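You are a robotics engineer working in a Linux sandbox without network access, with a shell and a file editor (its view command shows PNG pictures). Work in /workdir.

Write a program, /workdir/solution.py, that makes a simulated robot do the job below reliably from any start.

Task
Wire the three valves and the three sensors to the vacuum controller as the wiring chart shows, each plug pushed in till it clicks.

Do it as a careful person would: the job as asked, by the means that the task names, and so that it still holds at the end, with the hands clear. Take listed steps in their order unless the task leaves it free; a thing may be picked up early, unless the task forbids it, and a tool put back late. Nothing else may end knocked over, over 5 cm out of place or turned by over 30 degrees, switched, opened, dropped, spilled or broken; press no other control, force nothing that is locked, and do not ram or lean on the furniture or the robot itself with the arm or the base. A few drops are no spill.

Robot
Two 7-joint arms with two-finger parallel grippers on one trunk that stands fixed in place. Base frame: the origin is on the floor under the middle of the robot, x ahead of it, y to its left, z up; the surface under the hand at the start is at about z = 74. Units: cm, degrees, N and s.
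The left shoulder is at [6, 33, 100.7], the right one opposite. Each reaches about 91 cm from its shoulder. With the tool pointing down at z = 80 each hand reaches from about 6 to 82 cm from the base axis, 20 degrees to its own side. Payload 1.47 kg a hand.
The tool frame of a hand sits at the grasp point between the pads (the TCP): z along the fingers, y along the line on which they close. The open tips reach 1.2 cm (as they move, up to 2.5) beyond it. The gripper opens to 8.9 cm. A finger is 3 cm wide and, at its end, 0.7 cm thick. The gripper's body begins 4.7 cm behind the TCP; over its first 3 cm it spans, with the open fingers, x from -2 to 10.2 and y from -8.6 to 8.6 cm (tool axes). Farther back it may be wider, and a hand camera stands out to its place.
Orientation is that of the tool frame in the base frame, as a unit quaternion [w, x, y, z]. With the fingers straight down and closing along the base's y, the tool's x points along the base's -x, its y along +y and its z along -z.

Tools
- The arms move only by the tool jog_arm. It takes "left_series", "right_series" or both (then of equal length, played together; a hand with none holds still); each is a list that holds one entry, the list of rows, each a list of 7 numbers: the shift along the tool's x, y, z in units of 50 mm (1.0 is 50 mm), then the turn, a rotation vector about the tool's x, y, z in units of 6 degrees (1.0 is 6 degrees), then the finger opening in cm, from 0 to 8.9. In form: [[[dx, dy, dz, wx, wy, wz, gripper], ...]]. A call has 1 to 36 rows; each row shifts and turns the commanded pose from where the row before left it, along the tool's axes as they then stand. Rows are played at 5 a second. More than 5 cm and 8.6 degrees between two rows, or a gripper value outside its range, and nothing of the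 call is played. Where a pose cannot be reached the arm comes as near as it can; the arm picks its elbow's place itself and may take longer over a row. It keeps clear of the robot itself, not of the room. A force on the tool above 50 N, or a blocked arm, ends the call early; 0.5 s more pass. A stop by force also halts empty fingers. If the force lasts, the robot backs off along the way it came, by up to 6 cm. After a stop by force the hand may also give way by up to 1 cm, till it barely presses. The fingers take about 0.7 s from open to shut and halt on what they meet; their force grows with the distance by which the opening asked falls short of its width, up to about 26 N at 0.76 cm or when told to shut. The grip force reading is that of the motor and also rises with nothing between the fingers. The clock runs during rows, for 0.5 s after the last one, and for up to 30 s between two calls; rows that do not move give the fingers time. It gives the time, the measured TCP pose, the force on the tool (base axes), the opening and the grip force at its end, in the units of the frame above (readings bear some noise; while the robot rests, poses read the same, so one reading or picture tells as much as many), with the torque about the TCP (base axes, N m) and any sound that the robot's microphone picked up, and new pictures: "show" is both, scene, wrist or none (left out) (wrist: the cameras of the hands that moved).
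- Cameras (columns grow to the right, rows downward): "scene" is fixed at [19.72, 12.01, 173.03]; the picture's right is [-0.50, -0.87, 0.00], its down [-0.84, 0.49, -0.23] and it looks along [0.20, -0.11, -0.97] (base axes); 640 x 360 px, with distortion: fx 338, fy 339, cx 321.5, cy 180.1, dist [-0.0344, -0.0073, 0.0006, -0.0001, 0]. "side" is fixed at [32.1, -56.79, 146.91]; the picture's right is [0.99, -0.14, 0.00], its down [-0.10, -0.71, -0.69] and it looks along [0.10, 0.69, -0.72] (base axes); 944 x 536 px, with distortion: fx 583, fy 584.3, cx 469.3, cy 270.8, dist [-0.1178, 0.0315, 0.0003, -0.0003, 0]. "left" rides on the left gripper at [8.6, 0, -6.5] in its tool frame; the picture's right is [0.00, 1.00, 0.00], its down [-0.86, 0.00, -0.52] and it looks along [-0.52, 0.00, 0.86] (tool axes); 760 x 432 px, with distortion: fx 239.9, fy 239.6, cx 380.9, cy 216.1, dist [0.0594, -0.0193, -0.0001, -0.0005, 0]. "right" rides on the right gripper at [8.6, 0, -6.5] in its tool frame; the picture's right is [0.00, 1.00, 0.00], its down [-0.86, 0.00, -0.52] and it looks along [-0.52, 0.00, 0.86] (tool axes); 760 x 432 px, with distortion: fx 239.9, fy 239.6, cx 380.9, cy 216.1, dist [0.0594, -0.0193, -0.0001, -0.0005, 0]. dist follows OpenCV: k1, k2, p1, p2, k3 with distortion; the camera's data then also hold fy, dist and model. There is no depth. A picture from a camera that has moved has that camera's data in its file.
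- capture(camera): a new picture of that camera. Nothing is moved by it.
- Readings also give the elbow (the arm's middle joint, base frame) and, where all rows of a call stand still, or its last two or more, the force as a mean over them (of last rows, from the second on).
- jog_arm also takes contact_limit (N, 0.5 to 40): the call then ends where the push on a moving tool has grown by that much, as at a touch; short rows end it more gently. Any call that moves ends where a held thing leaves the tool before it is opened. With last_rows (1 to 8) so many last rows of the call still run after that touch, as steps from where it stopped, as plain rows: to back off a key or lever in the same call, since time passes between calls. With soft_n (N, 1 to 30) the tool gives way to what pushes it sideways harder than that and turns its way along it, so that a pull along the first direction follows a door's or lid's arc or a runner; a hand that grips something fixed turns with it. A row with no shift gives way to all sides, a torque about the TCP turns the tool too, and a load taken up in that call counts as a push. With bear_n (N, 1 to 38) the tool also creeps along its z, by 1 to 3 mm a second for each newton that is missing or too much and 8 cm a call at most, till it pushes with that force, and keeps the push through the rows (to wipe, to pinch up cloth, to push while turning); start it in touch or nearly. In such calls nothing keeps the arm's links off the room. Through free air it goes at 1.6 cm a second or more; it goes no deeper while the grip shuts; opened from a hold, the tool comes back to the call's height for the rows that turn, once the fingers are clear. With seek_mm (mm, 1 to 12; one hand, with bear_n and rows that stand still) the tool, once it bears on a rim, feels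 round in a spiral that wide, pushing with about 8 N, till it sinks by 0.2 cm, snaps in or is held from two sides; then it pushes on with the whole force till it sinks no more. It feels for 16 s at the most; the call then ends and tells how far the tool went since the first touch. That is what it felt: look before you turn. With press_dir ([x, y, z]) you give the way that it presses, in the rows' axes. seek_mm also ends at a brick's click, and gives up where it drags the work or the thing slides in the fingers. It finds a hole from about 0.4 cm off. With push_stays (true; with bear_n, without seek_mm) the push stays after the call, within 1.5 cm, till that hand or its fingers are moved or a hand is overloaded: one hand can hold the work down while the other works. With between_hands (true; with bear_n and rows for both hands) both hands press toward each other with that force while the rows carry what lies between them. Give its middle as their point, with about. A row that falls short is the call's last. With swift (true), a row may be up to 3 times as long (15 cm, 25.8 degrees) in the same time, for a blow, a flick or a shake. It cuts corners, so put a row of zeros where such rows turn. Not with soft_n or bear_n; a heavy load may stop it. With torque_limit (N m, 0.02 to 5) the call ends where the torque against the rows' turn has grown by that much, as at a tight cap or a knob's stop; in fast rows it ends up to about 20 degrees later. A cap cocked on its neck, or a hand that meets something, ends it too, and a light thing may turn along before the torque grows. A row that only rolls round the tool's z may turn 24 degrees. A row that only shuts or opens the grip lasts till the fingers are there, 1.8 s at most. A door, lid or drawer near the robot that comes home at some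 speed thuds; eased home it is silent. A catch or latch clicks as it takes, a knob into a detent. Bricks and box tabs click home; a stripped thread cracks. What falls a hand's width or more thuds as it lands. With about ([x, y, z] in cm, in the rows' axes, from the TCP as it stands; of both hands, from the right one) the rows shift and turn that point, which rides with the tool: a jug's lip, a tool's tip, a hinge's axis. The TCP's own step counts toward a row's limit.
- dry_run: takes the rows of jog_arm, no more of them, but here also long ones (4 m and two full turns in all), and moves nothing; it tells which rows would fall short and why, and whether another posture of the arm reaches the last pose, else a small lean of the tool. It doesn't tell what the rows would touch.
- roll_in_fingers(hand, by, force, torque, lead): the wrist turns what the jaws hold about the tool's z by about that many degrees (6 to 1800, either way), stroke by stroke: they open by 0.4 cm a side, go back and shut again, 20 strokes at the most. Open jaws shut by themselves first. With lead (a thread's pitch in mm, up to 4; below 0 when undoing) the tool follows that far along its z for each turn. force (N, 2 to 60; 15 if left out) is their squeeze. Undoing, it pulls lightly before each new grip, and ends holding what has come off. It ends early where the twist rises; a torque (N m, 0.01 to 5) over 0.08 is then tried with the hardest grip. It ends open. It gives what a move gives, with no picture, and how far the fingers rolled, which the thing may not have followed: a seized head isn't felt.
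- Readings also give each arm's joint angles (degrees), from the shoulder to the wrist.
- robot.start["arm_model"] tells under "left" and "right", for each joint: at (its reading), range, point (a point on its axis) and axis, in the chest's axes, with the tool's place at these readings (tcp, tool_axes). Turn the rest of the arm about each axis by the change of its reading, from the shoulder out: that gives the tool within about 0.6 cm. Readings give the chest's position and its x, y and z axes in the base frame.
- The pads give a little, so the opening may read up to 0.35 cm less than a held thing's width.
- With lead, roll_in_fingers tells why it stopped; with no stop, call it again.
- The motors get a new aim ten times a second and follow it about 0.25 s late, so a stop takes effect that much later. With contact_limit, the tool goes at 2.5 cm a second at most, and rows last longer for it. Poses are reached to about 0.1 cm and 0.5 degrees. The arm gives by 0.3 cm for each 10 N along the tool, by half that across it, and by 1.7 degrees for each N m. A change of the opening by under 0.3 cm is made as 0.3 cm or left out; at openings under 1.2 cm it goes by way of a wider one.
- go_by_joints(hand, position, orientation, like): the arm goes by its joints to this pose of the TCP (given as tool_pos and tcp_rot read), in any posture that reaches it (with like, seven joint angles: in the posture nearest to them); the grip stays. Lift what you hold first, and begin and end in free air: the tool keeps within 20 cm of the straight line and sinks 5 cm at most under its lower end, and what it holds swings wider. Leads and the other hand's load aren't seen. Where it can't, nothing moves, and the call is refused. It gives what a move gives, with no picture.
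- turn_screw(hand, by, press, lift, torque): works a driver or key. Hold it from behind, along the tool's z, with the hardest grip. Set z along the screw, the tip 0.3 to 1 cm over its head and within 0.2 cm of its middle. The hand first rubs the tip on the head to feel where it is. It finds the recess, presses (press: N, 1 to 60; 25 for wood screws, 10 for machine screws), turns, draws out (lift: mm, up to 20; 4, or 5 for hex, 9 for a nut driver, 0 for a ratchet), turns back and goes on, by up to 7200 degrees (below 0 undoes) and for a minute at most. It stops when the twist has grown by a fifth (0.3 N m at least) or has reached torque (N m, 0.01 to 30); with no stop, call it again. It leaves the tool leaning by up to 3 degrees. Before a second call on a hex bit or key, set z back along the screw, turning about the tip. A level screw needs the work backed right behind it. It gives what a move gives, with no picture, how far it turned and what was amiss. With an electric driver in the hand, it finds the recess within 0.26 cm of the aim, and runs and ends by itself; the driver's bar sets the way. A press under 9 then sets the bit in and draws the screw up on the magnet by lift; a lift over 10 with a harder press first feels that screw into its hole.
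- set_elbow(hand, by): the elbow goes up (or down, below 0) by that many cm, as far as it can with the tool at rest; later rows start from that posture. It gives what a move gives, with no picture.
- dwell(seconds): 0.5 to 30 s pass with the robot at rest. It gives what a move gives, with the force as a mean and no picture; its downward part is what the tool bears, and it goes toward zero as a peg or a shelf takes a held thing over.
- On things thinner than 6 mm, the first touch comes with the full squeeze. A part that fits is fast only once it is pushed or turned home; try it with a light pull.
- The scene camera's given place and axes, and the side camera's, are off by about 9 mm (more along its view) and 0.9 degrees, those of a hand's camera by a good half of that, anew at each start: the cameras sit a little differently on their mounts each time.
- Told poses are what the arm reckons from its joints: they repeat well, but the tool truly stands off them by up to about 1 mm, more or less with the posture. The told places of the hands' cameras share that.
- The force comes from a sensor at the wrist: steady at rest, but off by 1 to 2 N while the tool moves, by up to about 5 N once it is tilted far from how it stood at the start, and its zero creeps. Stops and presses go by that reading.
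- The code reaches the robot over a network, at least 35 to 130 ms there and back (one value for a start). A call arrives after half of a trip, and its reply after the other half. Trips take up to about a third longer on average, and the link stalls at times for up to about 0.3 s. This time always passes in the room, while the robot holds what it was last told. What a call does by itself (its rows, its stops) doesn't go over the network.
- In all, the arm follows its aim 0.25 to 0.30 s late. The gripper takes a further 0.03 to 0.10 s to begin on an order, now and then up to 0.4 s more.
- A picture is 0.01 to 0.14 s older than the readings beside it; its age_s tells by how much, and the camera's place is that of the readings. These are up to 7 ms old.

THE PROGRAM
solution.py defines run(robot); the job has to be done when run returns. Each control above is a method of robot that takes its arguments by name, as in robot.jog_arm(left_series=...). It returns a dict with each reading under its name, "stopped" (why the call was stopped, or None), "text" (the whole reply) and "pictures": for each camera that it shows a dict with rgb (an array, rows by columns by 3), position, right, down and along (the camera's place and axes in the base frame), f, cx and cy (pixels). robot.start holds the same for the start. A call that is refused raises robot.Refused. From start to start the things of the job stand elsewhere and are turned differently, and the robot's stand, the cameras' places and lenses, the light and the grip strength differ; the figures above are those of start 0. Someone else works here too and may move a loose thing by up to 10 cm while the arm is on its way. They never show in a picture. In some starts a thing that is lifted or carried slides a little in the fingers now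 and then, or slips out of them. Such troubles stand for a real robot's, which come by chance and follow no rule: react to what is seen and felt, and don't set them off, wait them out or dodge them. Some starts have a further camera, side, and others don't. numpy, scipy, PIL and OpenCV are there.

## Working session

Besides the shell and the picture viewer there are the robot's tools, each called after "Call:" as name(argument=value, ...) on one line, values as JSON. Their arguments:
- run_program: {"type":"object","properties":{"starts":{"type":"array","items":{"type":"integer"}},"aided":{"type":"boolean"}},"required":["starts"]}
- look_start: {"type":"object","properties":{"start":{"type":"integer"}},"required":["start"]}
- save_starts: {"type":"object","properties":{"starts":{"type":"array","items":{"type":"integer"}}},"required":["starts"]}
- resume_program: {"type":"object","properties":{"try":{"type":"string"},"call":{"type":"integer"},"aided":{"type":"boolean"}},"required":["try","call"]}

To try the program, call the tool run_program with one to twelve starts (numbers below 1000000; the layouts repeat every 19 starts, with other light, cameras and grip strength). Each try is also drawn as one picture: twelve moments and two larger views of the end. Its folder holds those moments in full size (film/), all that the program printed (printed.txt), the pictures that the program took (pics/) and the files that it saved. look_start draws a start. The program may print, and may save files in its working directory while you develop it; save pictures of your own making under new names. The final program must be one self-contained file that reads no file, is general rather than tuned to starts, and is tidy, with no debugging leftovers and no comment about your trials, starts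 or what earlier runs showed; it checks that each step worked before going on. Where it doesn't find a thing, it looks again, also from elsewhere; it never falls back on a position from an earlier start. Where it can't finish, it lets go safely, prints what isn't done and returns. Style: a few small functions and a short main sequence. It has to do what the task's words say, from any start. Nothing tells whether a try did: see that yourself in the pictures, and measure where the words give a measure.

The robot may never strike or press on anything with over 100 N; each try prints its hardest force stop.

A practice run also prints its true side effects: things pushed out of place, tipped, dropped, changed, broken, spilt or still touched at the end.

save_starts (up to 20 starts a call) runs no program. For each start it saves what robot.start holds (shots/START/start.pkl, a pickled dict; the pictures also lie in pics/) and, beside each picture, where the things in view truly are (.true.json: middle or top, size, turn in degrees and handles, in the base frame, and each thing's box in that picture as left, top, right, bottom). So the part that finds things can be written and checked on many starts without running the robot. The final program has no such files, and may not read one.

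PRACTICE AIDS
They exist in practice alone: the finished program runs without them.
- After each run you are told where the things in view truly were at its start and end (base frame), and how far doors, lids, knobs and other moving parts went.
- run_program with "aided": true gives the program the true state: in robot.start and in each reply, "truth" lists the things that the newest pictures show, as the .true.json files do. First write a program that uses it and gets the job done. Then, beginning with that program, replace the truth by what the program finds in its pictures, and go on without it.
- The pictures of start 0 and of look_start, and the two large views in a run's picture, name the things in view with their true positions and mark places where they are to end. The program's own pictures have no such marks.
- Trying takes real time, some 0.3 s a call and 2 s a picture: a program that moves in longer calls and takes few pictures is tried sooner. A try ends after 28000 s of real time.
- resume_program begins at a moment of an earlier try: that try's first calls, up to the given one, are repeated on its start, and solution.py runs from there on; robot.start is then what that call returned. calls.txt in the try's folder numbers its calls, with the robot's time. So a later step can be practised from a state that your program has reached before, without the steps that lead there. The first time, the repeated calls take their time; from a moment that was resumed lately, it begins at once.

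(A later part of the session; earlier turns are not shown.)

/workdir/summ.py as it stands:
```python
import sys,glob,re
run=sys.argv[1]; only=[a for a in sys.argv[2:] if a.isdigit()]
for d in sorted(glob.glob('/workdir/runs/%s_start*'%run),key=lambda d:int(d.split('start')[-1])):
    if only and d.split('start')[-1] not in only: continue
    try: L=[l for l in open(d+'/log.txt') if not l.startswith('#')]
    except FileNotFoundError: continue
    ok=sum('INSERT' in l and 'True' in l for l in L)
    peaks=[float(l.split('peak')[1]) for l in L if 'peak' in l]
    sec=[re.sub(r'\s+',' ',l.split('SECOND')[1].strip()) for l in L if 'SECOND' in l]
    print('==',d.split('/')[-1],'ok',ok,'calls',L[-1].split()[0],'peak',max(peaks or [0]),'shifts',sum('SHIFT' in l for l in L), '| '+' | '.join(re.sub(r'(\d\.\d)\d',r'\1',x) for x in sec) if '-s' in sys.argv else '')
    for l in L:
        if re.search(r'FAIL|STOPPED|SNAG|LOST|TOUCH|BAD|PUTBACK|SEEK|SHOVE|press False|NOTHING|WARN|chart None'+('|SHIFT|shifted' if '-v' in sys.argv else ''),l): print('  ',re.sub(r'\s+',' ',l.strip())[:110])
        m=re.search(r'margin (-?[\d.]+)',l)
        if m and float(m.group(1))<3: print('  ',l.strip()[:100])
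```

Call:
run_program(starts=[11,16,1,3,5,7,9,10], aided=true)

```text
start 11: the program ran to its end; ended at 1047 s after 533 calls; force stops 0; side effects: none; picture: runs/014_start11/film.png
truly, at the start (base frame, cm): orange lead middle [33.2, 1.1, 74.3]; orange plug middle [40.0, 7.8, 74.6], turned 122.0 degrees; orange plug middle [42.2, 3.7, 74.6], turned 122.0 degrees; orange lead middle [31.1, 12.8, 74.3]; orange plug middle [39.1, 18.0, 74.6], turned 109.0 degrees; orange plug middle [40.6, 13.7, 74.6], turned 109.0 degrees; orange lead middle [23.8, 23.9, 74.3]; orange plug middle [33.3, 24.5, 74.6], turned 80.0 degrees; orange plug middle [32.4, 20.0, 74.6], turned 80.0 degrees; blue lead middle [30.9, -9.1, 74.8]; blue plug middle [39.6, -5.0, 74.6], turned -58.0 degrees; blue plug middle [39.7, -8.2, 74.7], turned -94.0 degrees; blue lead middle [26.0, -12.5, 74.3]; blue plug middle [35.7, -11.2, 74.6], turned 84.0 degrees; blue plug middle [35.1, -15.8, 74.6], turned 84.0 degrees; blue lead middle [31.5, -29.6, 74.3]
truly, at the end (base frame, cm): orange lead middle [38.2, 9.9, 76.2]; orange plug middle [46.7, 16.8, 77.5], turned 91.0 degrees; orange plug middle [46.7, 2.9, 77.6], turned 90.0 degrees; orange lead middle [38.0, 15.9, 75.9]; orange plug middle [46.8, 21.5, 77.6], turned 90.0 degrees; orange plug middle [46.8, 10.5, 77.6], turned 90.0 degrees; orange lead middle [39.1, 16.5, 76.6]; orange plug middle [46.8, 26.2, 77.6], turned 90.0 degrees; orange plug middle [46.7, 6.8, 77.6], turned 89.0 degrees; blue lead middle [31.0, 2.3, 74.7]; blue plug middle [37.5, -3.7, 74.6], turned -127.0 degrees; blue plug middle [32.6, -7.1, 74.7], turned -175.0 degrees; blue lead middle [39.4, -11.3, 76.1]; blue plug middle [47.0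, -14.8, 77.6], turned 90.0 degrees; blue plug middle [47.0, -4.7, 77.6], turned 90.0 degrees; blue lead middle [38.4, -16.3, 76.3]
The sensors are not wired: 2 of their 6 plugs are not in

start 16: the program ran to its end; ended at 706 s after 382 calls; force stops 0; side effects: none; picture: runs/014_start16/film.png
truly, at the start (base frame, cm): orange lead middle [29.0, 6.3, 74.3]; orange plug middle [37.7, 2.7, 74.6], turned 54.0 degrees; orange plug middle [35.1, -0.9, 74.6], turned 54.0 degrees; orange lead middle [26.7, 11.0, 74.5]; orange plug middle [36.0, 11.8, 74.6], turned 82.0 degrees; orange plug middle [35.7, 8.4, 74.7], turned 84.0 degrees; orange lead middle [27.9, 21.4, 74.3]; orange plug middle [37.0, 24.2, 74.6], turned 93.0 degrees; orange plug middle [37.3, 19.6, 74.6], turned 93.0 degrees; blue lead middle [26.2, -8.0, 74.3]; blue plug middle [35.8, -5.4, 74.6], turned 96.0 degrees; blue plug middle [35.4, -9.3, 74.6], turned 96.0 degrees; blue lead middle [23.2, -17.0, 74.4]; blue plug middle [32.3, -16.3, 74.6], turned -81.0 degrees; blue plug middle [31.6, -20.5, 74.8], turned -119.0 degrees; blue lead middle [31.8, -28.0, 74.3]
truly, at the end (base frame, cm): orange lead middle [38.2, 4.9, 76.3]; orange plug middle [46.8, 11.8, 77.6], turned 90.0 degrees; orange plug middle [46.8, -2.1, 77.6], turned 90.0 degrees; orange lead middle [38.0, 10.9, 75.9]; orange plug middle [46.7, 16.5, 77.6], turned 91.0 degrees; orange plug middle [46.8, 5.5, 77.6], turned 90.0 degrees; orange lead middle [39.1, 11.4, 76.8]; orange plug middle [46.8, 21.2, 77.6], turned 90.0 degrees; orange plug middle [46.8, 1.7, 77.6], turned 90.0 degrees; blue lead middle [39.0, -15.1, 76.5]; blue plug middle [47.0, -5.9, 77.6], turned 90.0 degrees; blue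 plug middle [47.0, -24.5, 77.6], turned 90.0 degrees; blue lead middle [38.9, -14.7, 76.2]; blue plug middle [47.0, -9.7, 77.6], turned -89.0 degrees; blue plug middle [47.0, -19.8, 77.6], turned -91.0 degrees; blue lead middle [38.4, -21.3, 76.4]

start 1: the program ran to its end; ended at 922 s after 488 calls; force stops 0; side effects: none; picture: runs/014_start1/film.png
truly, at the start (base frame, cm): orange lead middle [37.7, 4.5, 74.3]; orange plug middle [47.0, 6.3, 74.6], turned 87.0 degrees; orange plug middle [46.8, 1.7, 74.6], turned 87.0 degrees; orange lead middle [44.5, 18.8, 74.3]; orange plug middle [53.2, 15.0, 74.6], turned 53.0 degrees; orange plug middle [50.4, 11.4, 74.6], turned 53.0 degrees; orange lead middle [41.9, 27.8, 74.3]; orange plug middle [51.0, 30.5, 74.6], turned 93.0 degrees; orange plug middle [51.2, 25.9, 74.6], turned 93.0 degrees; blue lead middle [44.3, -1.4, 74.3]; blue plug middle [54.1, -1.5, 74.6], turned 72.0 degrees; blue plug middle [52.7, -5.8, 74.6], turned 72.0 degrees; blue lead middle [39.3, -11.5, 74.3]; blue plug middle [49.0, -11.1, 74.6], turned 79.0 degrees; blue plug middle [48.0, -15.6, 74.6], turned 79.0 degrees; blue lead middle [29.5, -19.7, 74.2]
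truly, at the end (base frame, cm): orange lead middle [48.3, 9.7, 76.2]; orange plug middle [56.8, 16.8, 77.6], turned 91.0 degrees; orange plug middle [56.6, 2.9, 77.6], turned 90.0 degrees; orange lead middle [48.0, 16.4, 75.9]; orange plug middle [56.7, 21.5, 77.6], turned 90.0 degrees; orange plug middle [56.7, 10.6, 77.6], turned 87.0 degrees; orange lead middle [49.1, 16.4, 76.8]; orange plug middle [56.7, 26.2, 77.7], turned 91.0 degrees; orange plug middle [56.8, 6.7, 77.6], turned 89.0 degrees; blue lead middle [49.0, -10.3, 76.5]; blue plug middle [57.0, -0.9, 77.6], turned 90.0 degrees; blue plug middle [57.0, -19.5, 77.6], turned 90.0 degrees; blue lead middle [48.0, -9.7, 75.9]; blue plug middle [57.0, -4.7, 77.6], turned 90.0 degrees; blue plug middle [57.0, -14.8, 77.6], turned 90.0 degrees; blue lead middle [48.4, -16.3, 76.4]

start 3: the program ran to its end; ended at 815 s after 447 calls; force stops 0; side effects: none; picture: runs/014_start3/film.png
truly, at the start (base frame, cm): orange lead middle [38.0, 3.6, 74.3]; orange plug middle [47.2, 6.1, 74.6], turned 91.0 degrees; orange plug middle [47.3, 1.5, 74.6], turned 91.0 degrees; orange lead middle [42.3, 12.2, 74.3]; orange plug middle [50.0, 17.7, 74.6], turned 112.0 degrees; orange plug middle [51.7, 13.4, 74.6], turned 112.0 degrees; orange lead middle [43.4, 29.7, 74.3]; orange plug middle [52.6, 27.5, 74.6], turned 62.0 degrees; orange plug middle [50.5, 23.4, 74.6], turned 62.0 degrees; blue lead middle [40.5, -6.7, 74.3]; blue plug middle [49.2, -2.3, 74.6], turned 103.0 degrees; blue plug middle [50.3, -6.8, 74.6], turned 103.0 degrees; blue lead middle [38.3, -14.0, 74.3]; blue plug middle [47.6, -11.4, 74.6], turned 92.0 degrees; blue plug middle [47.8, -16.0, 74.6], turned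 92.0 degrees; blue lead middle [42.5, -28.3, 74.3]
truly, at the end (base frame, cm): orange lead middle [48.2, 9.9, 76.4]; orange plug middle [56.7, 16.8, 77.6], turned 91.0 degrees; orange plug middle [56.8, 2.9, 77.6], turned 90.0 degrees; orange lead middle [49.1, 16.4, 76.4]; orange plug middle [56.7, 26.2, 77.6], turned 92.0 degrees; orange plug middle [56.7, 6.7, 77.6], turned 90.0 degrees; orange lead middle [47.9, 16.0, 76.0]; orange plug middle [56.7, 21.5, 77.5], turned 91.0 degrees; orange plug middle [56.7, 10.6, 77.6], turned 88.0 degrees; blue lead middle [49.0, -10.1, 76.4]; blue plug middle [57.0, -0.9, 77.6], turned 90.0 degrees; blue plug middle [57.0, -19.5, 77.6], turned 90.0 degrees; blue lead middle [47.9, -9.7, 76.0]; blue plug middle [57.0, -4.7, 77.6], turned 90.0 degrees; blue plug middle [57.0, -14.8, 77.6], turned 90.0 degrees; blue lead middle [48.3, -16.3, 76.3]

start 5: the program ran to its end; ended at 654 s after 370 calls; force stops 0; side effects: none; picture: runs/014_start5/film.png
truly, at the start (base frame, cm): orange lead middle [32.6, -0.7, 74.3]; orange plug middle [41.3, 2.9, 74.6], turned 98.0 degrees; orange plug middle [42.0, -1.6, 74.6], turned 98.0 degrees; orange lead middle [31.6, 9.5, 74.3]; orange plug middle [40.1, 13.7, 74.6], turned 102.0 degrees; orange plug middle [41.1, 9.2, 74.6], turned 102.0 degrees; orange lead middle [32.9, 21.1, 74.3]; orange plug middle [42.0, 23.5, 74.6], turned 90.0 degrees; orange plug middle [42.1, 18.9, 74.6], turned 91.0 degrees; blue lead middle [34.7, -10.5, 74.3]; blue plug middle [43.3, -6.0, 74.6], turned 104.0 degrees; blue plug middle [44.4, -10.5, 74.6], turned 104.0 degrees; blue lead middle [32.9, -19.3, 74.3]; blue plug middle [41.8, -15.3, 74.6], turned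 101.0 degrees; blue plug middle [42.6, -19.8, 74.6], turned 101.0 degrees; blue lead middle [33.0, -27.2, 74.3]
truly, at the end (base frame, cm): orange lead middle [43.2, 4.9, 76.2]; orange plug middle [51.7, 11.8, 77.6], turned 91.0 degrees; orange plug middle [51.7, -2.1, 77.6], turned 89.0 degrees; orange lead middle [43.0, 10.9, 75.9]; orange plug middle [51.7, 16.5, 77.6], turned 90.0 degrees; orange plug middle [51.8, 5.5, 77.6], turned 90.0 degrees; orange lead middle [44.1, 11.4, 76.7]; orange plug middle [51.7, 21.2, 77.6], turned 90.0 degrees; orange plug middle [51.8, 1.7, 77.6], turned 90.0 degrees; blue lead middle [44.0, -15.1, 76.4]; blue plug middle [52.0, -5.9, 77.6], turned 90.0 degrees; blue plug middle [52.0, -24.5, 77.6], turned 90.0 degrees; blue lead middle [42.9, -14.8, 76.0]; blue plug middle [52.0, -9.7, 77.6], turned 90.0 degrees; blue plug middle [51.9, -19.8, 77.6], turned 90.0 degrees; blue lead middle [43.4, -21.3, 76.4]

start 7: the program ran to its end; ended at 631 s after 367 calls; force stops 0; side effects: none; picture: runs/014_start7/film.png
truly, at the start (base frame, cm): orange lead middle [46.0, 15.1, 74.3]; orange plug middle [54.7, 18.7, 74.6], turned 98.0 degrees; orange plug middle [55.4, 14.2, 74.6], turned 98.0 degrees; orange lead middle [41.6, 27.4, 74.3]; orange plug middle [50.8, 29.6, 74.6], turned 90.0 degrees; orange plug middle [50.8, 25.0, 74.6], turned 90.0 degrees; orange lead middle [42.7, 38.1, 74.3]; orange plug middle [52.2, 38.2, 74.6], turned 77.0 degrees; orange plug middle [51.2, 33.7, 74.6], turned 77.0 degrees; blue lead middle [47.2, 6.5, 74.3]; blue plug middle [56.3, 10.0, 74.6], turned 97.0 degrees; blue plug middle [56.9, 5.4, 74.6], turned 97.0 degrees; blue lead middle [38.0, -0.5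, 74.3]; blue plug middle [47.6, 1.1, 74.6], turned 86.0 degrees; blue plug middle [47.3, -3.5, 74.6], turned 86.0 degrees; blue lead middle [49.6, -18.8, 74.3]
truly, at the end (base frame, cm): orange lead middle [53.1, 19.9, 76.2]; orange plug middle [61.7, 26.8, 77.6], turned 91.0 degrees; orange plug middle [61.6, 12.9, 77.6], turned 90.0 degrees; orange lead middle [52.9, 25.9, 75.9]; orange plug middle [61.7, 31.5, 77.5], turned 90.0 degrees; orange plug middle [61.7, 20.5, 77.6], turned 90.0 degrees; orange lead middle [54.1, 26.5, 76.7]; orange plug middle [61.7, 36.2, 77.7], turned 91.0 degrees; orange plug middle [61.7, 16.8, 77.6], turned 89.0 degrees; blue lead middle [54.0, -0.1, 76.1]; blue plug middle [61.9, 9.1, 77.6], turned 91.0 degrees; blue plug middle [61.9, -9.5, 77.6], turned 90.0 degrees; blue lead middle [52.9, 0.3, 76.0]; blue plug middle [62.0, 5.3, 77.6], turned 90.0 degrees; blue plug middle [62.0, -4.8, 77.6], turned 90.0 degrees; blue lead middle [53.4, -6.3, 76.2]

start 9: the program ran to its end; ended at 677 s after 385 calls; force stops 0; side effects: none; picture: runs/014_start9/film.png
truly, at the start (base frame, cm): orange lead middle [37.0, -5.0, 74.3]; orange plug middle [46.1, -2.4, 74.6], turned 92.0 degrees; orange plug middle [46.3, -7.0, 74.6], turned 92.0 degrees; orange lead middle [37.6, 4.5, 74.3]; orange plug middle [46.1, 8.8, 74.6], turned 103.0 degrees; orange plug middle [47.1, 4.3, 74.6], turned 103.0 degrees; orange lead middle [41.7, 24.9, 74.3]; orange plug middle [50.6, 21.7, 74.6], turned 56.0 degrees; orange plug middle [48.0, 17.8, 74.6], turned 56.0 degrees; blue lead middle [39.0, -11.9, 74.3]; blue plug middle [48.7, -10.6, 74.6], turned 84.0 degrees; blue plug middle [48.2, -15.2, 74.6],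 turned 84.0 degrees; blue lead middle [43.4, -19.5, 74.3]; blue plug middle [53.1, -19.2, 74.6], turned 79.0 degrees; blue plug middle [52.1, -23.7, 74.6], turned 79.0 degrees; blue lead middle [45.8, -33.7, 74.3]
truly, at the end (base frame, cm): orange lead middle [48.2, -0.1, 76.1]; orange plug middle [56.8, 6.8, 77.6], turned 91.0 degrees; orange plug middle [56.7, -7.1, 77.6], turned 90.0 degrees; orange lead middle [47.9, 5.9, 75.9]; orange plug middle [56.7, 11.5, 77.6], turned 90.0 degrees; orange plug middle [56.7, 0.5, 77.6], turned 90.0 degrees; orange lead middle [49.1, 6.5, 76.6]; orange plug middle [56.8, 16.2, 77.6], turned 90.0 degrees; orange plug middle [56.8, -3.2, 77.5], turned 89.0 degrees; blue lead middle [48.9, -20.2, 76.4]; blue plug middle [56.9, -10.9, 77.6], turned 91.0 degrees; blue plug middle [57.0, -29.5, 77.6], turned 90.0 degrees; blue lead middle [48.1, -19.9, 75.8]; blue plug middle [57.0, -14.7, 77.6], turned 90.0 degrees; blue plug middle [56.9, -24.8, 77.6], turned 90.0 degrees; blue lead middle [48.4, -26.3, 76.5]

start 10: the program ran to its end; ended at 883 s after 451 calls; force stops 0; side effects: none; picture: runs/014_start10/film.png
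truly, at the start (base frame, cm): orange lead middle [39.8, 20.1, 74.3]; orange plug middle [48.9, 17.3, 74.6], turned 60.0 degrees; orange plug middle [46.5, 13.5, 74.6], turned 60.0 degrees; orange lead middle [39.7, 27.1, 74.3]; orange plug middle [49.1, 26.9, 74.6], turned 76.0 degrees; orange plug middle [48.0, 22.4, 74.6], turned 71.0 degrees; orange lead middle [41.9, 33.9, 74.3]; orange plug middle [51.2, 35.4, 74.6], turned 85.0 degrees; orange plug middle [50.8, 30.8, 74.6], turned 85.0 degrees; blue lead middle [40.1, 5.3, 74.3]; blue plug middle [49.2, 8.8, 74.6], turned 97.0 degrees; blue plug middle [49.8, 4.2, 74.6], turned 97.0 degrees; blue lead middle [36.1, -4.3, 74.3]; blue plug middle [44.8, -0.2, 74.6], turned 102.0 degrees; blue plug middle [45.8, -4.7, 74.6], turned 102.0 degrees; blue lead middle [40.2, -13.7, 74.3]
truly, at the end (base frame, cm): orange lead middle [49.2, 26.6, 76.5]; orange plug middle [56.7, 36.2, 77.7], turned 91.0 degrees; orange plug middle [56.7, 16.8, 77.6], turned 89.0 degrees; orange lead middle [48.1, 19.9, 76.2]; orange plug middle [56.6, 26.8, 77.5], turned 90.0 degrees; orange plug middle [56.7, 12.9, 77.6], turned 89.0 degrees; orange lead middle [48.0, 25.8, 75.8]; orange plug middle [56.8, 31.5, 77.6], turned 90.0 degrees; orange plug middle [56.7, 20.5, 77.5], turned 90.0 degrees; blue lead middle [48.9, -0.1, 76.3]; blue plug middle [57.0, 9.1, 77.6], turned 91.0 degrees; blue plug middle [56.9, -9.5, 77.6], turned 90.0 degrees; blue lead middle [47.8, 0.3, 76.0]; blue plug middle [56.9, 5.3, 77.6], turned 90.0 degrees; blue plug middle [56.9, -4.8, 77.6], turned 90.0 degrees; blue lead middle [48.4, -6.3, 76.4]
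```

```bash
cd /workdir; python3 summ.py 014 -v | cut -c1-120
```

```text
== 014_start1 ok 12 calls 486 peak 23.1 shifts 7 
   104 SHIFT grip 5.9 move [5.06 3.37] spin 45 cost 0.91 clutter 0.00
   113 shifted [5.11 3.35 0.02] 113.26 45 44.68 0.24 [ 0.2 0.1 -0.1]
   120 SHIFT grip 0.4 move [-4.45 -3.4 ] spin -23 cost 0.72 clutter 0.00
   128 shifted [-4.46 -3.44 0.06] 144.10 -23 -23.23 1.23 [ 0.2 0.3 -0.2]
   135 SHIFT grip 0.4 move [6.89 8.41] spin 46 cost 1.28 clutter 0.00
   144 shifted [5.84 7.26 0.02] 116.09 46 40.21 1.23 [-0.9 -0.7 -0.3]
   150 SHIFT grip 2.0 move [-5.57 -4.63] spin -34 cost 0.49 clutter 1.68
   158 shifted [-3.81 -4.21 -0.23] -22.17 -34 -17.30 1.23 [0.3 0.1 0.1]
   165 SHIFT grip 3.8 move [-5.55 -1.98] spin -32 cost 1.62 clutter 0.00
   173 shifted [-5.59 -2.02 -0. ] 129.79 -32 -32.08 0.32 [ 0.2 0.4 -0.3]
   180 SHIFT grip 13.1 move [1.18 0.99] spin 80 cost 1.90 clutter 0.01
   189 shifted [1.34 0.93 0.12] 97.71 80 72.15 0.17 [3. 0.4 0.8]
   385 SHIFT grip 10.7 move [-4. -1.43] spin -75 cost 0.71 clutter 0.00
   393 shifted [-3.98 -1.5 0.07] 16.29 75 74.86 0.35 [0.2 0.4 0.6]
== 014_start3 ok 12 calls 445 peak 21.1 shifts 6 
   49 SHIFT grip 2.0 move [-4.11 3.18] spin 25 cost 0.16 clutter 0.02
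   57 shifted [-4.2 3.19 0.02] 43.23 25 25.06 1.29 [ 0.1 -0.4 -0.2]
   115 SHIFT grip 3.5 move [-5.31 -4.67] spin -40 cost 2.48 clutter 0.60
   120 pinch [-0.04 0.03 0.17] TOUCH
   123 shifted [-0.81 -0.81 -0.02] -15.01 -40 -4.98 0.59 [ 1.1 1.1 -0.5]
   129 SHIFT grip 11.2 move [-1.59 -1.32] spin -38 cost 3.37 clutter 0.00
   137 shifted [-0.22 -0.22 -0.01] -16.40 -38 -2.77 0.32 [ 0.5 -0.3 -0.6]
   143 SHIFT grip 11.6 move [-1.34 -0.98] spin -41 cost 3.56 clutter 0.02
   151 shifted [ 0.02 -0.06 -0.04] -17.32 -41 0.00 0.32 [ 0.2 -0.2 -0.3]
   157 SHIFT grip 6.6 move [-4.16 -3.85] spin -44 cost 3.88 clutter 0.00
   163 SHIFT grip 11.3 move [-1.79 -1.29] spin -47 cost 4.19 clutter 0.00
   171 shifted [-1.77 -1.29 0.02] -19.98 -47 -46.96 0.32 [ 0.3 -0.4 -0.1]
== 014_start5 ok 12 calls 368 peak 21.4 shifts 0 
== 014_start7 ok 12 calls 365 peak 20.5 shifts 0 
== 014_start9 ok 12 calls 383 peak 20.1 shifts 1 
   313 SHIFT grip 2.4 move [-5.71 4.29] spin 0 cost 0.22 clutter 0.00
   321 shifted [-5.71 4.27 0.03] 34.78 0 0.47 1.27 [-0.4 -0.2 0.7]
== 014_start10 ok 12 calls 449 peak 18.5 shifts 5 
   75 SHIFT grip 0.0 move [-10. -8.57] spin 0 cost 0.94 clutter 0.11
   80 pinch [0.09 0.01 0.29] TOUCH
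   83 shifted [-1.95 -1.69 -0.03] -19.76 0 -0.23 1.27 [1.1 0.7 0. ]
   116 SHIFT grip 10.4 move [-4.59 1.26] spin 85 cost 1.09 clutter 2.28
   124 shifted [-4.57 1.23 0.01] 20.09 85 84.92 0.28 [-0.1 0. 0.2]
   135 pinch [ 0.04 -0.04 0.9 ] TOUCH
   135 BADGRASP
   141 SHIFT grip 7.8 move [-4.91 -0.35] spin 43 cost 1.96 clutter 0.00
   149 shifted [-4.89 -0.3 0.02] 57.54 43 42.90 0.32 [ 0.4 0.2 -0.1]
   155 SHIFT grip 5.2 move [ 7.89 -3.22] spin -56 cost 1.67 clutter 0.00
   163 shifted [ 7.88 -3.23 -0.05] 75.10 -56 -56.29 0.32 [-0.5 0.6 0. ]
   221 SHIFT grip 1.2 move [-5.36 0.34] spin 20 cost 0.15 clutter 0.03
   229 shifted [-5.33 0.38 0.01] 76.72 20 19.97 1.25 [-0.2 0.5 -0.2]
== 014_start11 ok 10 calls 531 peak 20.4 shifts 16 
   228   pairs ((0 5) (1 2) (3 4)) [ 4.19 -0.07  3.74] margin 0.52
   230 SHIFT grip 9.6 move [ 1.19 -2.63] spin -45 cost 1.64 clutter 1.76
   238 shifted [ 1.22 -2.7 -0.05] 23.64 45 45.25 0.33 [ 0.4 0.4 -0.5]
   244 SHIFT grip 10.9 move [ 0.9 -0.55] spin -53 cost 1.72 clutter 1.30
   252 shifted [ 0.87 -0.61 0.05] -69.90 53 53.34 0.33 [ 1.1 0.3 -0.4]
   258 SHIFT grip 0.0 move [-7.65 -5.33] spin -46 cost 1.07 clutter 2.44
   263 pinch [0.01 0.02 0.24] TOUCH
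   266 shifted [0. 0.02 0.29] 50.15 46 1.54 0.00 [-0.4 0.7 5.4]
   354 SHIFT grip 10.4 move [-11.43 4.29] spin 0 cost 1.22 clutter 0.00
   362 shifted [-11.34 4.21 0.02] 64.57 0 0.00 0.17 [ 0.3 0.1 -0.6]
   368 SHIFT grip 7.6 move [-5.71 -1.43] spin 0 cost 0.40 clutter 0.00
   376 shifted [-5.65 -1.45 0.02] 24.95 0 0.34 0.26 [ 0.4 0.2 -0.8]
   382 SHIFT grip 1.2 move [2.86 2.86] spin 0 cost 1.44 clutter 8.34
   387 pinch [-0.01 -0.05 0.79] TOUCH
   393 SHIFT grip 2.0 move [8.57 7.14] spin 0 cost 1.71 clutter 7.73
   398 pinch [0.04 0.07 0.68] TOUCH
   404 SHIFT grip 1.2 move [ 1.43 -2.86] spin 0 cost 0.35 clutter 0.25
   412 shifted [ 1.51 -2.78 0.02] 50.20 0 -0.05 1.25 [ 0.1 0.1 -0.8]
   418 SHIFT grip 1.2 move [-1.43 -2.86] spin 0 cost 0.28 clutter 0.01
   426 shifted [-1.47 -2.84 -0.02] 47.02 0 -0.00 1.29 [ 0.3 0.3 -0.9]
   432 SHIFT grip 1.2 move [1.43 2.86] spin 0 cost 1.31 clutter 3.51
   437 pinch [0.1 0.06 0.6 ] TOUCH
   443 SHIFT grip 1.2 move [1.43 2.86] spin 0 cost 1.75 clutter 3.17
   448 pinch [0.1 0.01 0.64] TOUCH
   454 SHIFT grip 1.6 move [7.14 5.71] spin 0 cost 2.10 clutter 8.30
   459 pinch [0.12 0.08 0.75] TOUCH
   465 SHIFT grip 1.2 move [1.43 2.86] spin 0 cost 2.52 clutter 3.83
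   470 pinch [ 0.09 -0. 0.72] TOUCH
   476 SHIFT grip 8.5 move [4.29 5.71] spin 0 cost 0.54 clutter 0.00
   484 shifted [4.29 5.72 0.01] 50.56 0 -0.00 0.23 [-0.2 -0.1 -1. ]
   490 SHIFT grip 12.7 move [5.71 4.29] spin 0 cost 0.68 clutter 0.00
   498 shifted [ 5.67 4.36 -0.04] 47.53 0 0.00 0.20 [-0.3 0.2 -1.1]
   509 pinch [0.08 0.09 1.05] TOUCH
   509 BADGRASP
   515 SHIFT grip 1.2 move [2.86 1.43] spin 0 cost 0.40 clutter 1.38
   523 shifted [ 2.77 1.4 -0. ] 40.85 0 -0.25 1.25 [ 0. 0.1 -0.8]
   529 FAIL 2 of their 6 plugs are not in
== 014_start16 ok 12 calls 380 peak 20.8 shifts 1 
   280 SHIFT grip 5.0 move [-7.2 -0.93] spin -50 cost 0.38 clutter 0.00
   288 shifted [-7.14 -1.01 0.03] 45.13 50 49.77 0.32 [ 0.1 -0.3 -0.3]
```

```bash
cd /workdir/dev && ls && wc -l *.py && cat a_base.py
```

```text
a_base.py
b_rig.py
c_chart.py
chart.py
core1.py
core2.py
core3.py
core4.py
d_leads.py
dbg.py
e1.py
e2.py
e3.py
e4.py
e5.py
e6.py
e7.py
e_station.py
lib0.py
old
  160 a_base.py
   91 b_rig.py
   61 c_chart.py
   53 chart.py
  119 core1.py
   71 core2.py
  118 core3.py
  270 core4.py
  136 d_leads.py
   51 dbg.py
   14 e1.py
   26 e2.py
   36 e3.py
   24 e4.py
   14 e5.py
   18 e6.py
   25 e7.py
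  427 e_station.py
   45 lib0.py
 1759 total
"""Wires the valves and sensors to the vacuum controller as the chart shows.

The left hand does the orange leads, the right hand the blue ones. Lengths are in cm, angles in degrees.
"""
from collections import namedtuple
from itertools import combinations, permutations, product

import cv2
import numpy as np
from scipy import ndimage as ndi
from scipy.optimize import least_squares, minimize
from scipy.spatial.transform import Rotation

X, Y, Z = np.eye(3)
BENCH_Z = 74.0

# The socket row from left to right: valves A B C, controller V1 V2 V3 S1 S2 S3, sensors A B C.
SOCKET_Y = np.array([25.3, 20.6, 15.9, 9.5, 5.7, 1.9, -1.9, -5.7, -9.5, -15.9, -20.6, -25.3])
SOCKET_Z = 3.55

# A plug: radius and half length of its body, and from its middle to where the cord begins; a cord's length.
PLUG_R, PLUG_HALF, TAIL, CORD = 0.65, 1.3, 2.5, 28.6

# The gripper: openings, an open fingertip in the tool frame, and heights of the TCP over the bench.
OPEN, AJAR, SHUT = 8.9, 2.1, 0.0
FINGERTIP = np.array([1.5, 4.87, 1.13])
GRASP_Z, CARRY_Z, CLEAR_Z = 2.65, 10.0, 22.0

Pose = namedtuple("Pose", "place yaw")
Plug = namedtuple("Plug", "place yaw cord")
Step = namedtuple("Step", "plug socket swing cost taken landing cord")


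class Stuck(Exception):
    """A part of the job cannot be done."""


# ---------------------------------------------------------------- geometry, cameras and arms

def turned(yaw):
    return Rotation.from_euler("z", yaw, degrees=True).as_matrix()


def down(yaw=0.0, pitch=0.0):
    """The tool's orientation with the fingers down."""
    return Rotation.from_euler("ZY", [yaw, pitch], degrees=True).as_matrix() @ np.diag([-1.0, 1.0, -1.0])


def heading(yaw):
    return np.stack([np.cos(np.radians(yaw)), np.sin(np.radians(yaw)), np.zeros_like(yaw, float)], -1)


def wrapped(angle):
    return (angle + 180) % 360 - 180


def slid(pose, by):
    return Pose(pose.place + by * heading(pose.yaw), pose.yaw)


def sheet(origin, right, below, width, height, scale):
    """A flat grid of points round the origin, scale of them to the cm."""
    u = np.arange(-round(width * scale / 2), round(width * scale / 2) + 1) / scale
    v = np.arange(-round(height * scale / 2), round(height * scale / 2) + 1) / scale
    return origin + u[None, :, None] * right + v[:, None, None] * below


def patch(u0, u1, v0, v1):
    """Points that fill a level rectangle, u along a pose's heading and v across it."""
    u, v = np.meshgrid(np.linspace(u0, u1, 2 + int((u1 - u0) * 6)), np.linspace(v0, v1, 2 + int((v1 - v0) * 6)))
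    return np.stack([u.ravel(), v.ravel(), 0 * u.ravel()], -1)


class View:
    """A picture with its camera; mount is the camera's shift and turn from its told place."""

    def __init__(self, picture, mount):
        self.picture = picture
        told = np.array([picture["right"], picture["down"], picture["along"]], float).T
        self.axes = told @ Rotation.from_rotvec(mount[3:], degrees=True).as_matrix()
        self.place = np.array(picture["position"], float) + told @ mount[:3]

    def project(self, points):
        p = self.picture
        c = (np.asarray(points, float) - self.place) @ self.axes
        x, y = np.moveaxis(c[..., :2] / np.maximum(c[..., 2:], 1e-3), -1, 0)
        k1, k2, p1, p2, k3 = p["dist"]
        r = np.minimum(x * x + y * y, 4.0)
        u = x * k + 2 * p1 * x * y + p2 * (r + 2 * x * x)
        v = y * k + 2 * p2 * x * y + p1 * (r + 2 * y * y)
        return np.stack([p["f"] * u + p["cx"], p["fy"] * v + p["cy"]], -1)

    def sample(self, image, points, outside=0.0):
        """The image's values where the points appear."""
        return ndi.map_coordinates(image, np.moveaxis(self.project(points)[..., ::-1], -1, 0), order=1, cval=outside)

    def mean(self, image, pose, points):
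        return self.sample(image, pose.place[..., None, :] + points @ turned(pose.yaw).T).mean(-1)

    def grey(self):
        return self.picture["rgb"].mean(2).astype(np.float32)

    def balanced(self):
        rgb = self.picture["rgb"].astype(np.float32)
        return rgb / np.median(rgb[::4, ::4].reshape(-1, 3), 0)

    def tint(self):
        """Above zero where the picture is orange, below where it is blue."""
        rgb = self.balanced()
        return (rgb[..., 0] - rgb[..., 2]) / (rgb[..., 0] + rgb[..., 2] + 0.2)

    def colour(self, sign):
        return np.clip((sign * self.tint() - 0.08) / 0.3, 0, 1)

    def coloured(self):
        return np.clip((abs(self.tint()) - 0.12) / 0.2, 0, 1)

    def black(self):
        rgb = self.balanced()
        return np.clip((0.75 - rgb.max(2) / cv2.GaussianBlur(np.clip(rgb.mean(2), 0.3, 1.3), (0, 0), 15)) / 0.4, 0, 1)


class Arm:
    """One arm: pos and rot are the measured pose, aim and aim_rot the commanded one that new rows add to."""

    def __init__(self, robot, side):
        self.robot, self.side, self.mount, self.grip = robot, side, np.zeros(6), OPEN
        self.read(robot.start)

    def read(self, reply):
        self.aim = self.pos = np.array(reply[self.side + "_tool_pos"], float)
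        self.aim_rot = self.rot = Rotation.from_quat(np.roll(reply[self.side + "_tcp_rot"], -1)).as_matrix()
        self.force = np.array(reply[self.side + "_force"], float)
        self.width = reply[self.side + "_gripper_width"]
        heard = "".join(line for line in reply["text"].splitlines() if line.startswith("heard"))
        self.clicked = "snap" in heard or "click" in heard

    def move(self, pos, rot, grip=None, step=3.0, rest=0, loaded=False, **options):
        """Go straight to a pose; False if the call was stopped. Under load the tool stays behind its aim."""
        pos, self.grip = np.array(pos, float), self.grip if grip is None else grip
        shift, turn = pos - self.aim, Rotation.from_matrix(self.aim_rot.T @ rot).as_rotvec(degrees=True)
        n = int(min(36 - rest, np.ceil(max(np.linalg.norm(shift) / step, np.linalg.norm(turn) / 7, 1))))
        axes = [self.aim_rot @ Rotation.from_rotvec(turn * i / n, degrees=True).as_matrix() for i in range(n)]
        rows = [[*(shift @ a / n / 5).tolist(), *(turn / n / 6).tolist(), self.grip] for a in axes]
        rows += [[0.0] * 6 + [self.grip]] * rest
        reply = self.robot.jog_arm(**{self.side + "_series": [rows]}, **options)
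        self.read(reply)
        if loaded and not reply["stopped"]:
            self.aim, self.aim_rot = pos, rot
        return not reply["stopped"]

    def set_grip(self, grip):
        self.move(self.aim, self.aim_rot, grip, rest=2)

    def tilt_from(self, rot):
        return Rotation.from_matrix(self.rot @ rot.T).as_rotvec(degrees=True)

    def look(self):
        return View(self.robot.capture(camera=self.side)["pictures"][self.side], self.mount)
```

```bash
cd /workdir/dev && cat d_leads.py
```

```text
# ---------------------------------------------------------------- plugs and cords

BODY = patch(-1.15, 1.15, -0.5, 0.5)
RIM = np.vstack([patch(-1.2, 1.2, 0.85, 1.1), patch(-1.2, 1.2, -1.1, -0.85), patch(1.7, 2.0, -0.6, 0.6)])
SLEEVE = patch(-2.25, -1.8, -0.12, 0.12)
STUB = patch(-1.5, -1.4, -0.6, 0.6)
AROUND = patch(-1.9, 1.9, -1.1, 1.1)
PIN = np.vstack([patch(1.7, 3.2, 0.45, 0.8), patch(1.7, 3.2, -0.8, -0.45)])
FINGERS = patch(-1.6, 1.6, -1.7, 1.7)
BESIDE = np.vstack([patch(-2.5, 0.7, 0.95, 1.95), patch(-2.5, 0.7, -1.95, -0.95)])
STEP, NEAR = 0.4, 32


def find_plugs(view, sign, places):
    """The plugs of one colour that lie at some of the places, the clearest first."""
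    colour, black = view.colour(sign), view.black()
    places = places[view.sample(ndi.uniform_filter(colour, 3), places) > 0.9]
    if not len(places):
        return []
    poses = [Pose(places, yaw) for yaw in np.arange(-180.0, 180, 10)]
    scores = np.array([2 * view.mean(colour, p, BODY) - view.mean(colour, p, RIM) + view.mean(black, p, SLEEVE) / 2 for p in poses])
    best, plugs = scores.max(0), []
    while best.max() > 1.7:
        plug = Pose(places[best.argmax()], poses[scores[:, best.argmax()].argmax()].yaw)
        log('   plug score', best.max(), plug, level=2)
        plugs.append(refined(view, colour, plug))
        u, v, _ = ((places - plug.place) @ turned(plug.yaw)).T
        best[(np.hypot(u, v) < 1.1) | (abs(u + 1.2) < 3.3) & (abs(v) < 0.9)] = 0
    return plugs


def refined(view, colour, plug):
    """The plug's pose fitted to its outline."""
    edge = np.minimum(PLUG_HALF + 0.05 - abs(AROUND[:, 0]), PLUG_R - abs(AROUND[:, 1]))
    weight = np.tanh(edge / 0.1) * np.exp(-(edge / 0.35) ** 2)

    def moved(q):
        return Pose(plug.place + [q[0], q[1], 0], plug.yaw + 20 * q[2])

    def misfit(q):
        return -view.sample(colour, moved(q).place + AROUND @ turned(moved(q).yaw).T) @ weight

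    options = dict(initial_simplex=np.vstack([np.zeros(3), 0.2 * np.eye(3)]), xatol=0.005, fatol=np.inf)
    return moved(minimize(misfit, np.zeros(3), method="Nelder-Mead", options=options).x)


def cord_paths(view, gaps, tail):
    """Step by step, the smooth paths from a plug's tail that cross the fewest gaps, with their last yaws and costs."""
    paths, yaws, costs, bends = tail.place[None, None], np.array([tail.yaw + 180.0]), np.zeros(1), np.arange(-25.0, 26, 5)
    while True:
        yaws = (yaws[:, None] + bends).ravel()
        ends = np.repeat(paths[:, -1], len(bends), 0) + STEP * heading(yaws)
        costs = (costs[:, None] + (bends / 25) ** 2).ravel() + view.sample(gaps, ends, 0.3)
        order = costs.argsort()
        cells = np.round(np.c_[ends[:, :2] / 0.15, yaws / 5]).astype(int) @ [10 ** 6, 10 ** 3, 1]
        keep = order[np.sort(np.unique(cells[order], return_index=True)[1])[:1200]]
        paths, yaws, costs = np.hstack([paths[keep // len(bends)], ends[keep, None]]), yaws[keep], costs[keep]
        yield paths, yaws, costs


def trace_cords(view, sign, plugs, z):
    """For each plug i and j: how badly a cord of the right length fits the picture between them, and its points at height z."""
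    yaws = np.array([plug.yaw for plug in plugs])
    sights = np.array([slid(plug, -TAIL).place for plug in plugs]) - view.place
    stretch = (z - view.place[2]) / sights[:, 2]
    tails, extra = view.place + sights * stretch[:, None], np.linalg.norm(sights[:, :2], axis=1) * (stretch - 1) / 2
    tint = cv2.GaussianBlur(sign * view.tint(), (0, 0), 0.8)
    typical = np.median([view.sample(tint, tail + STUB @ turned(yaw).T).max() for tail, yaw in zip(tails, yaws)])
    gaps = (1 - np.clip(tint / max(typical, 0.1), 0, 1)) ** 2
    misfits, cords = np.full((len(plugs),) * 2, np.inf), {}
    for i, tail in enumerate(map(Pose, tails, yaws)):
        for length, (paths, last, costs) in zip(np.arange(STEP, CORD + 6, STEP), cord_paths(view, gaps, tail)):
            if length < CORD - 5:
                continue
            total = costs[:, None] + ((paths[:, -1:] - tails) ** 2).sum(-1) / 0.35 ** 2 + (wrapped(last[:, None] - yaws) / 20) ** 2
            total += ((length - CORD - extra[i] - extra) / (1 + extra[i] + extra)) ** 2
            for j in np.nonzero(total.min(0) < misfits[i])[0]:
                misfits[i, j] = misfits[j, i] = total[:, j].min()
                cords[i, j] = paths[total[:, j].argmin()]
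                cords[j, i] = cords[i, j][::-1]
    return np.minimum(misfits, 25), cords


def pairings(items):
    if not items:
        yield []
    for other in items[1:]:
        for rest in pairings([item for item in items[1:] if item != other]):
            yield [(items[0], other)] + rest


def abreast(a, b):
    along, across, _ = abs((b.place - a.place) @ turned(a.yaw))
    return abs(wrapped(a.yaw - b.yaw)) < 12 and along < 1.6 and across < 5.6


def alike(a, b):
    return np.linalg.norm(a.place - b.place) < 0.3 and abs(wrapped(a.yaw - b.yaw)) < 6


def curl(plug):
    """+1 if the lead's other leg runs on this plug's left, -1 if on its right."""
    ways = np.diff(plug.cord, axis=0)
    return -1 if np.cross(ways[:-1], ways[1:])[:, 2].sum() > 0 else 1


def nearness(points, others):
    """1 where some of the points and the others meet, seen from above, and 0 where they are well apart."""
    return np.exp(-((np.reshape(points, (-1, 1, 3)) - others)[..., :2] ** 2).sum(-1).min() / 2.8 ** 2)


def other_leads(view, plug):
    """A picture of all plugs and cords but this plug and the near stretch of its cord."""
    others = view.coloured()
    body = plug.place + np.array([[-1.65, -0.8, 0], [1.6, -0.8, 0], [1.6, 0.8, 0], [-1.65, 0.8, 0]]) @ turned(plug.yaw).T
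    stub = [slid(plug, -TAIL + by).place for by in (0.2, -0.4)]
    width = round(0.8 * view.picture["f"] / np.linalg.norm(view.place - plug.place))
    cv2.fillConvexPoly(others, np.int32(16 * view.project(body)), 0, shift=4)
    return cv2.polylines(others, [np.int32(16 * view.project(line)) for line in (stub, plug.cord[:NEAR])], False, 0, width, shift=4)


def grips_along(view, plug):
    """Poses at which the fingers could pinch a plug, or its cord where this view shows it."""
    cord = plug.cord[:NEAR]
    ways, shown = cord[:-4] - cord[4:], view.sample(abs(view.tint()), cord) > 0.15
    on_cord = [Pose(cord[k + 2], np.degrees(np.arctan2(way[1], way[0]))) for k, way in enumerate(ways[:-2]) if shown[k:k + 5].all()]
    return [slid(plug, by) for by in np.arange(1.2, -3.0, -STEP)] + on_cord


def hanging_cord(a, b, ahead):
    """Points of the curve that a cord will make between two plugged sockets."""
    t = np.linspace(0, 1, 30)[:, None]
    depth = 0.5 * np.sqrt(CORD ** 2 - 1.3 * np.sum((a - b) ** 2))
    return a + (b - a) * t * t * (3 - 2 * t) - (PLUG_HALF + TAIL + 3.7 * depth * t * (1 - t)) * ahead
```

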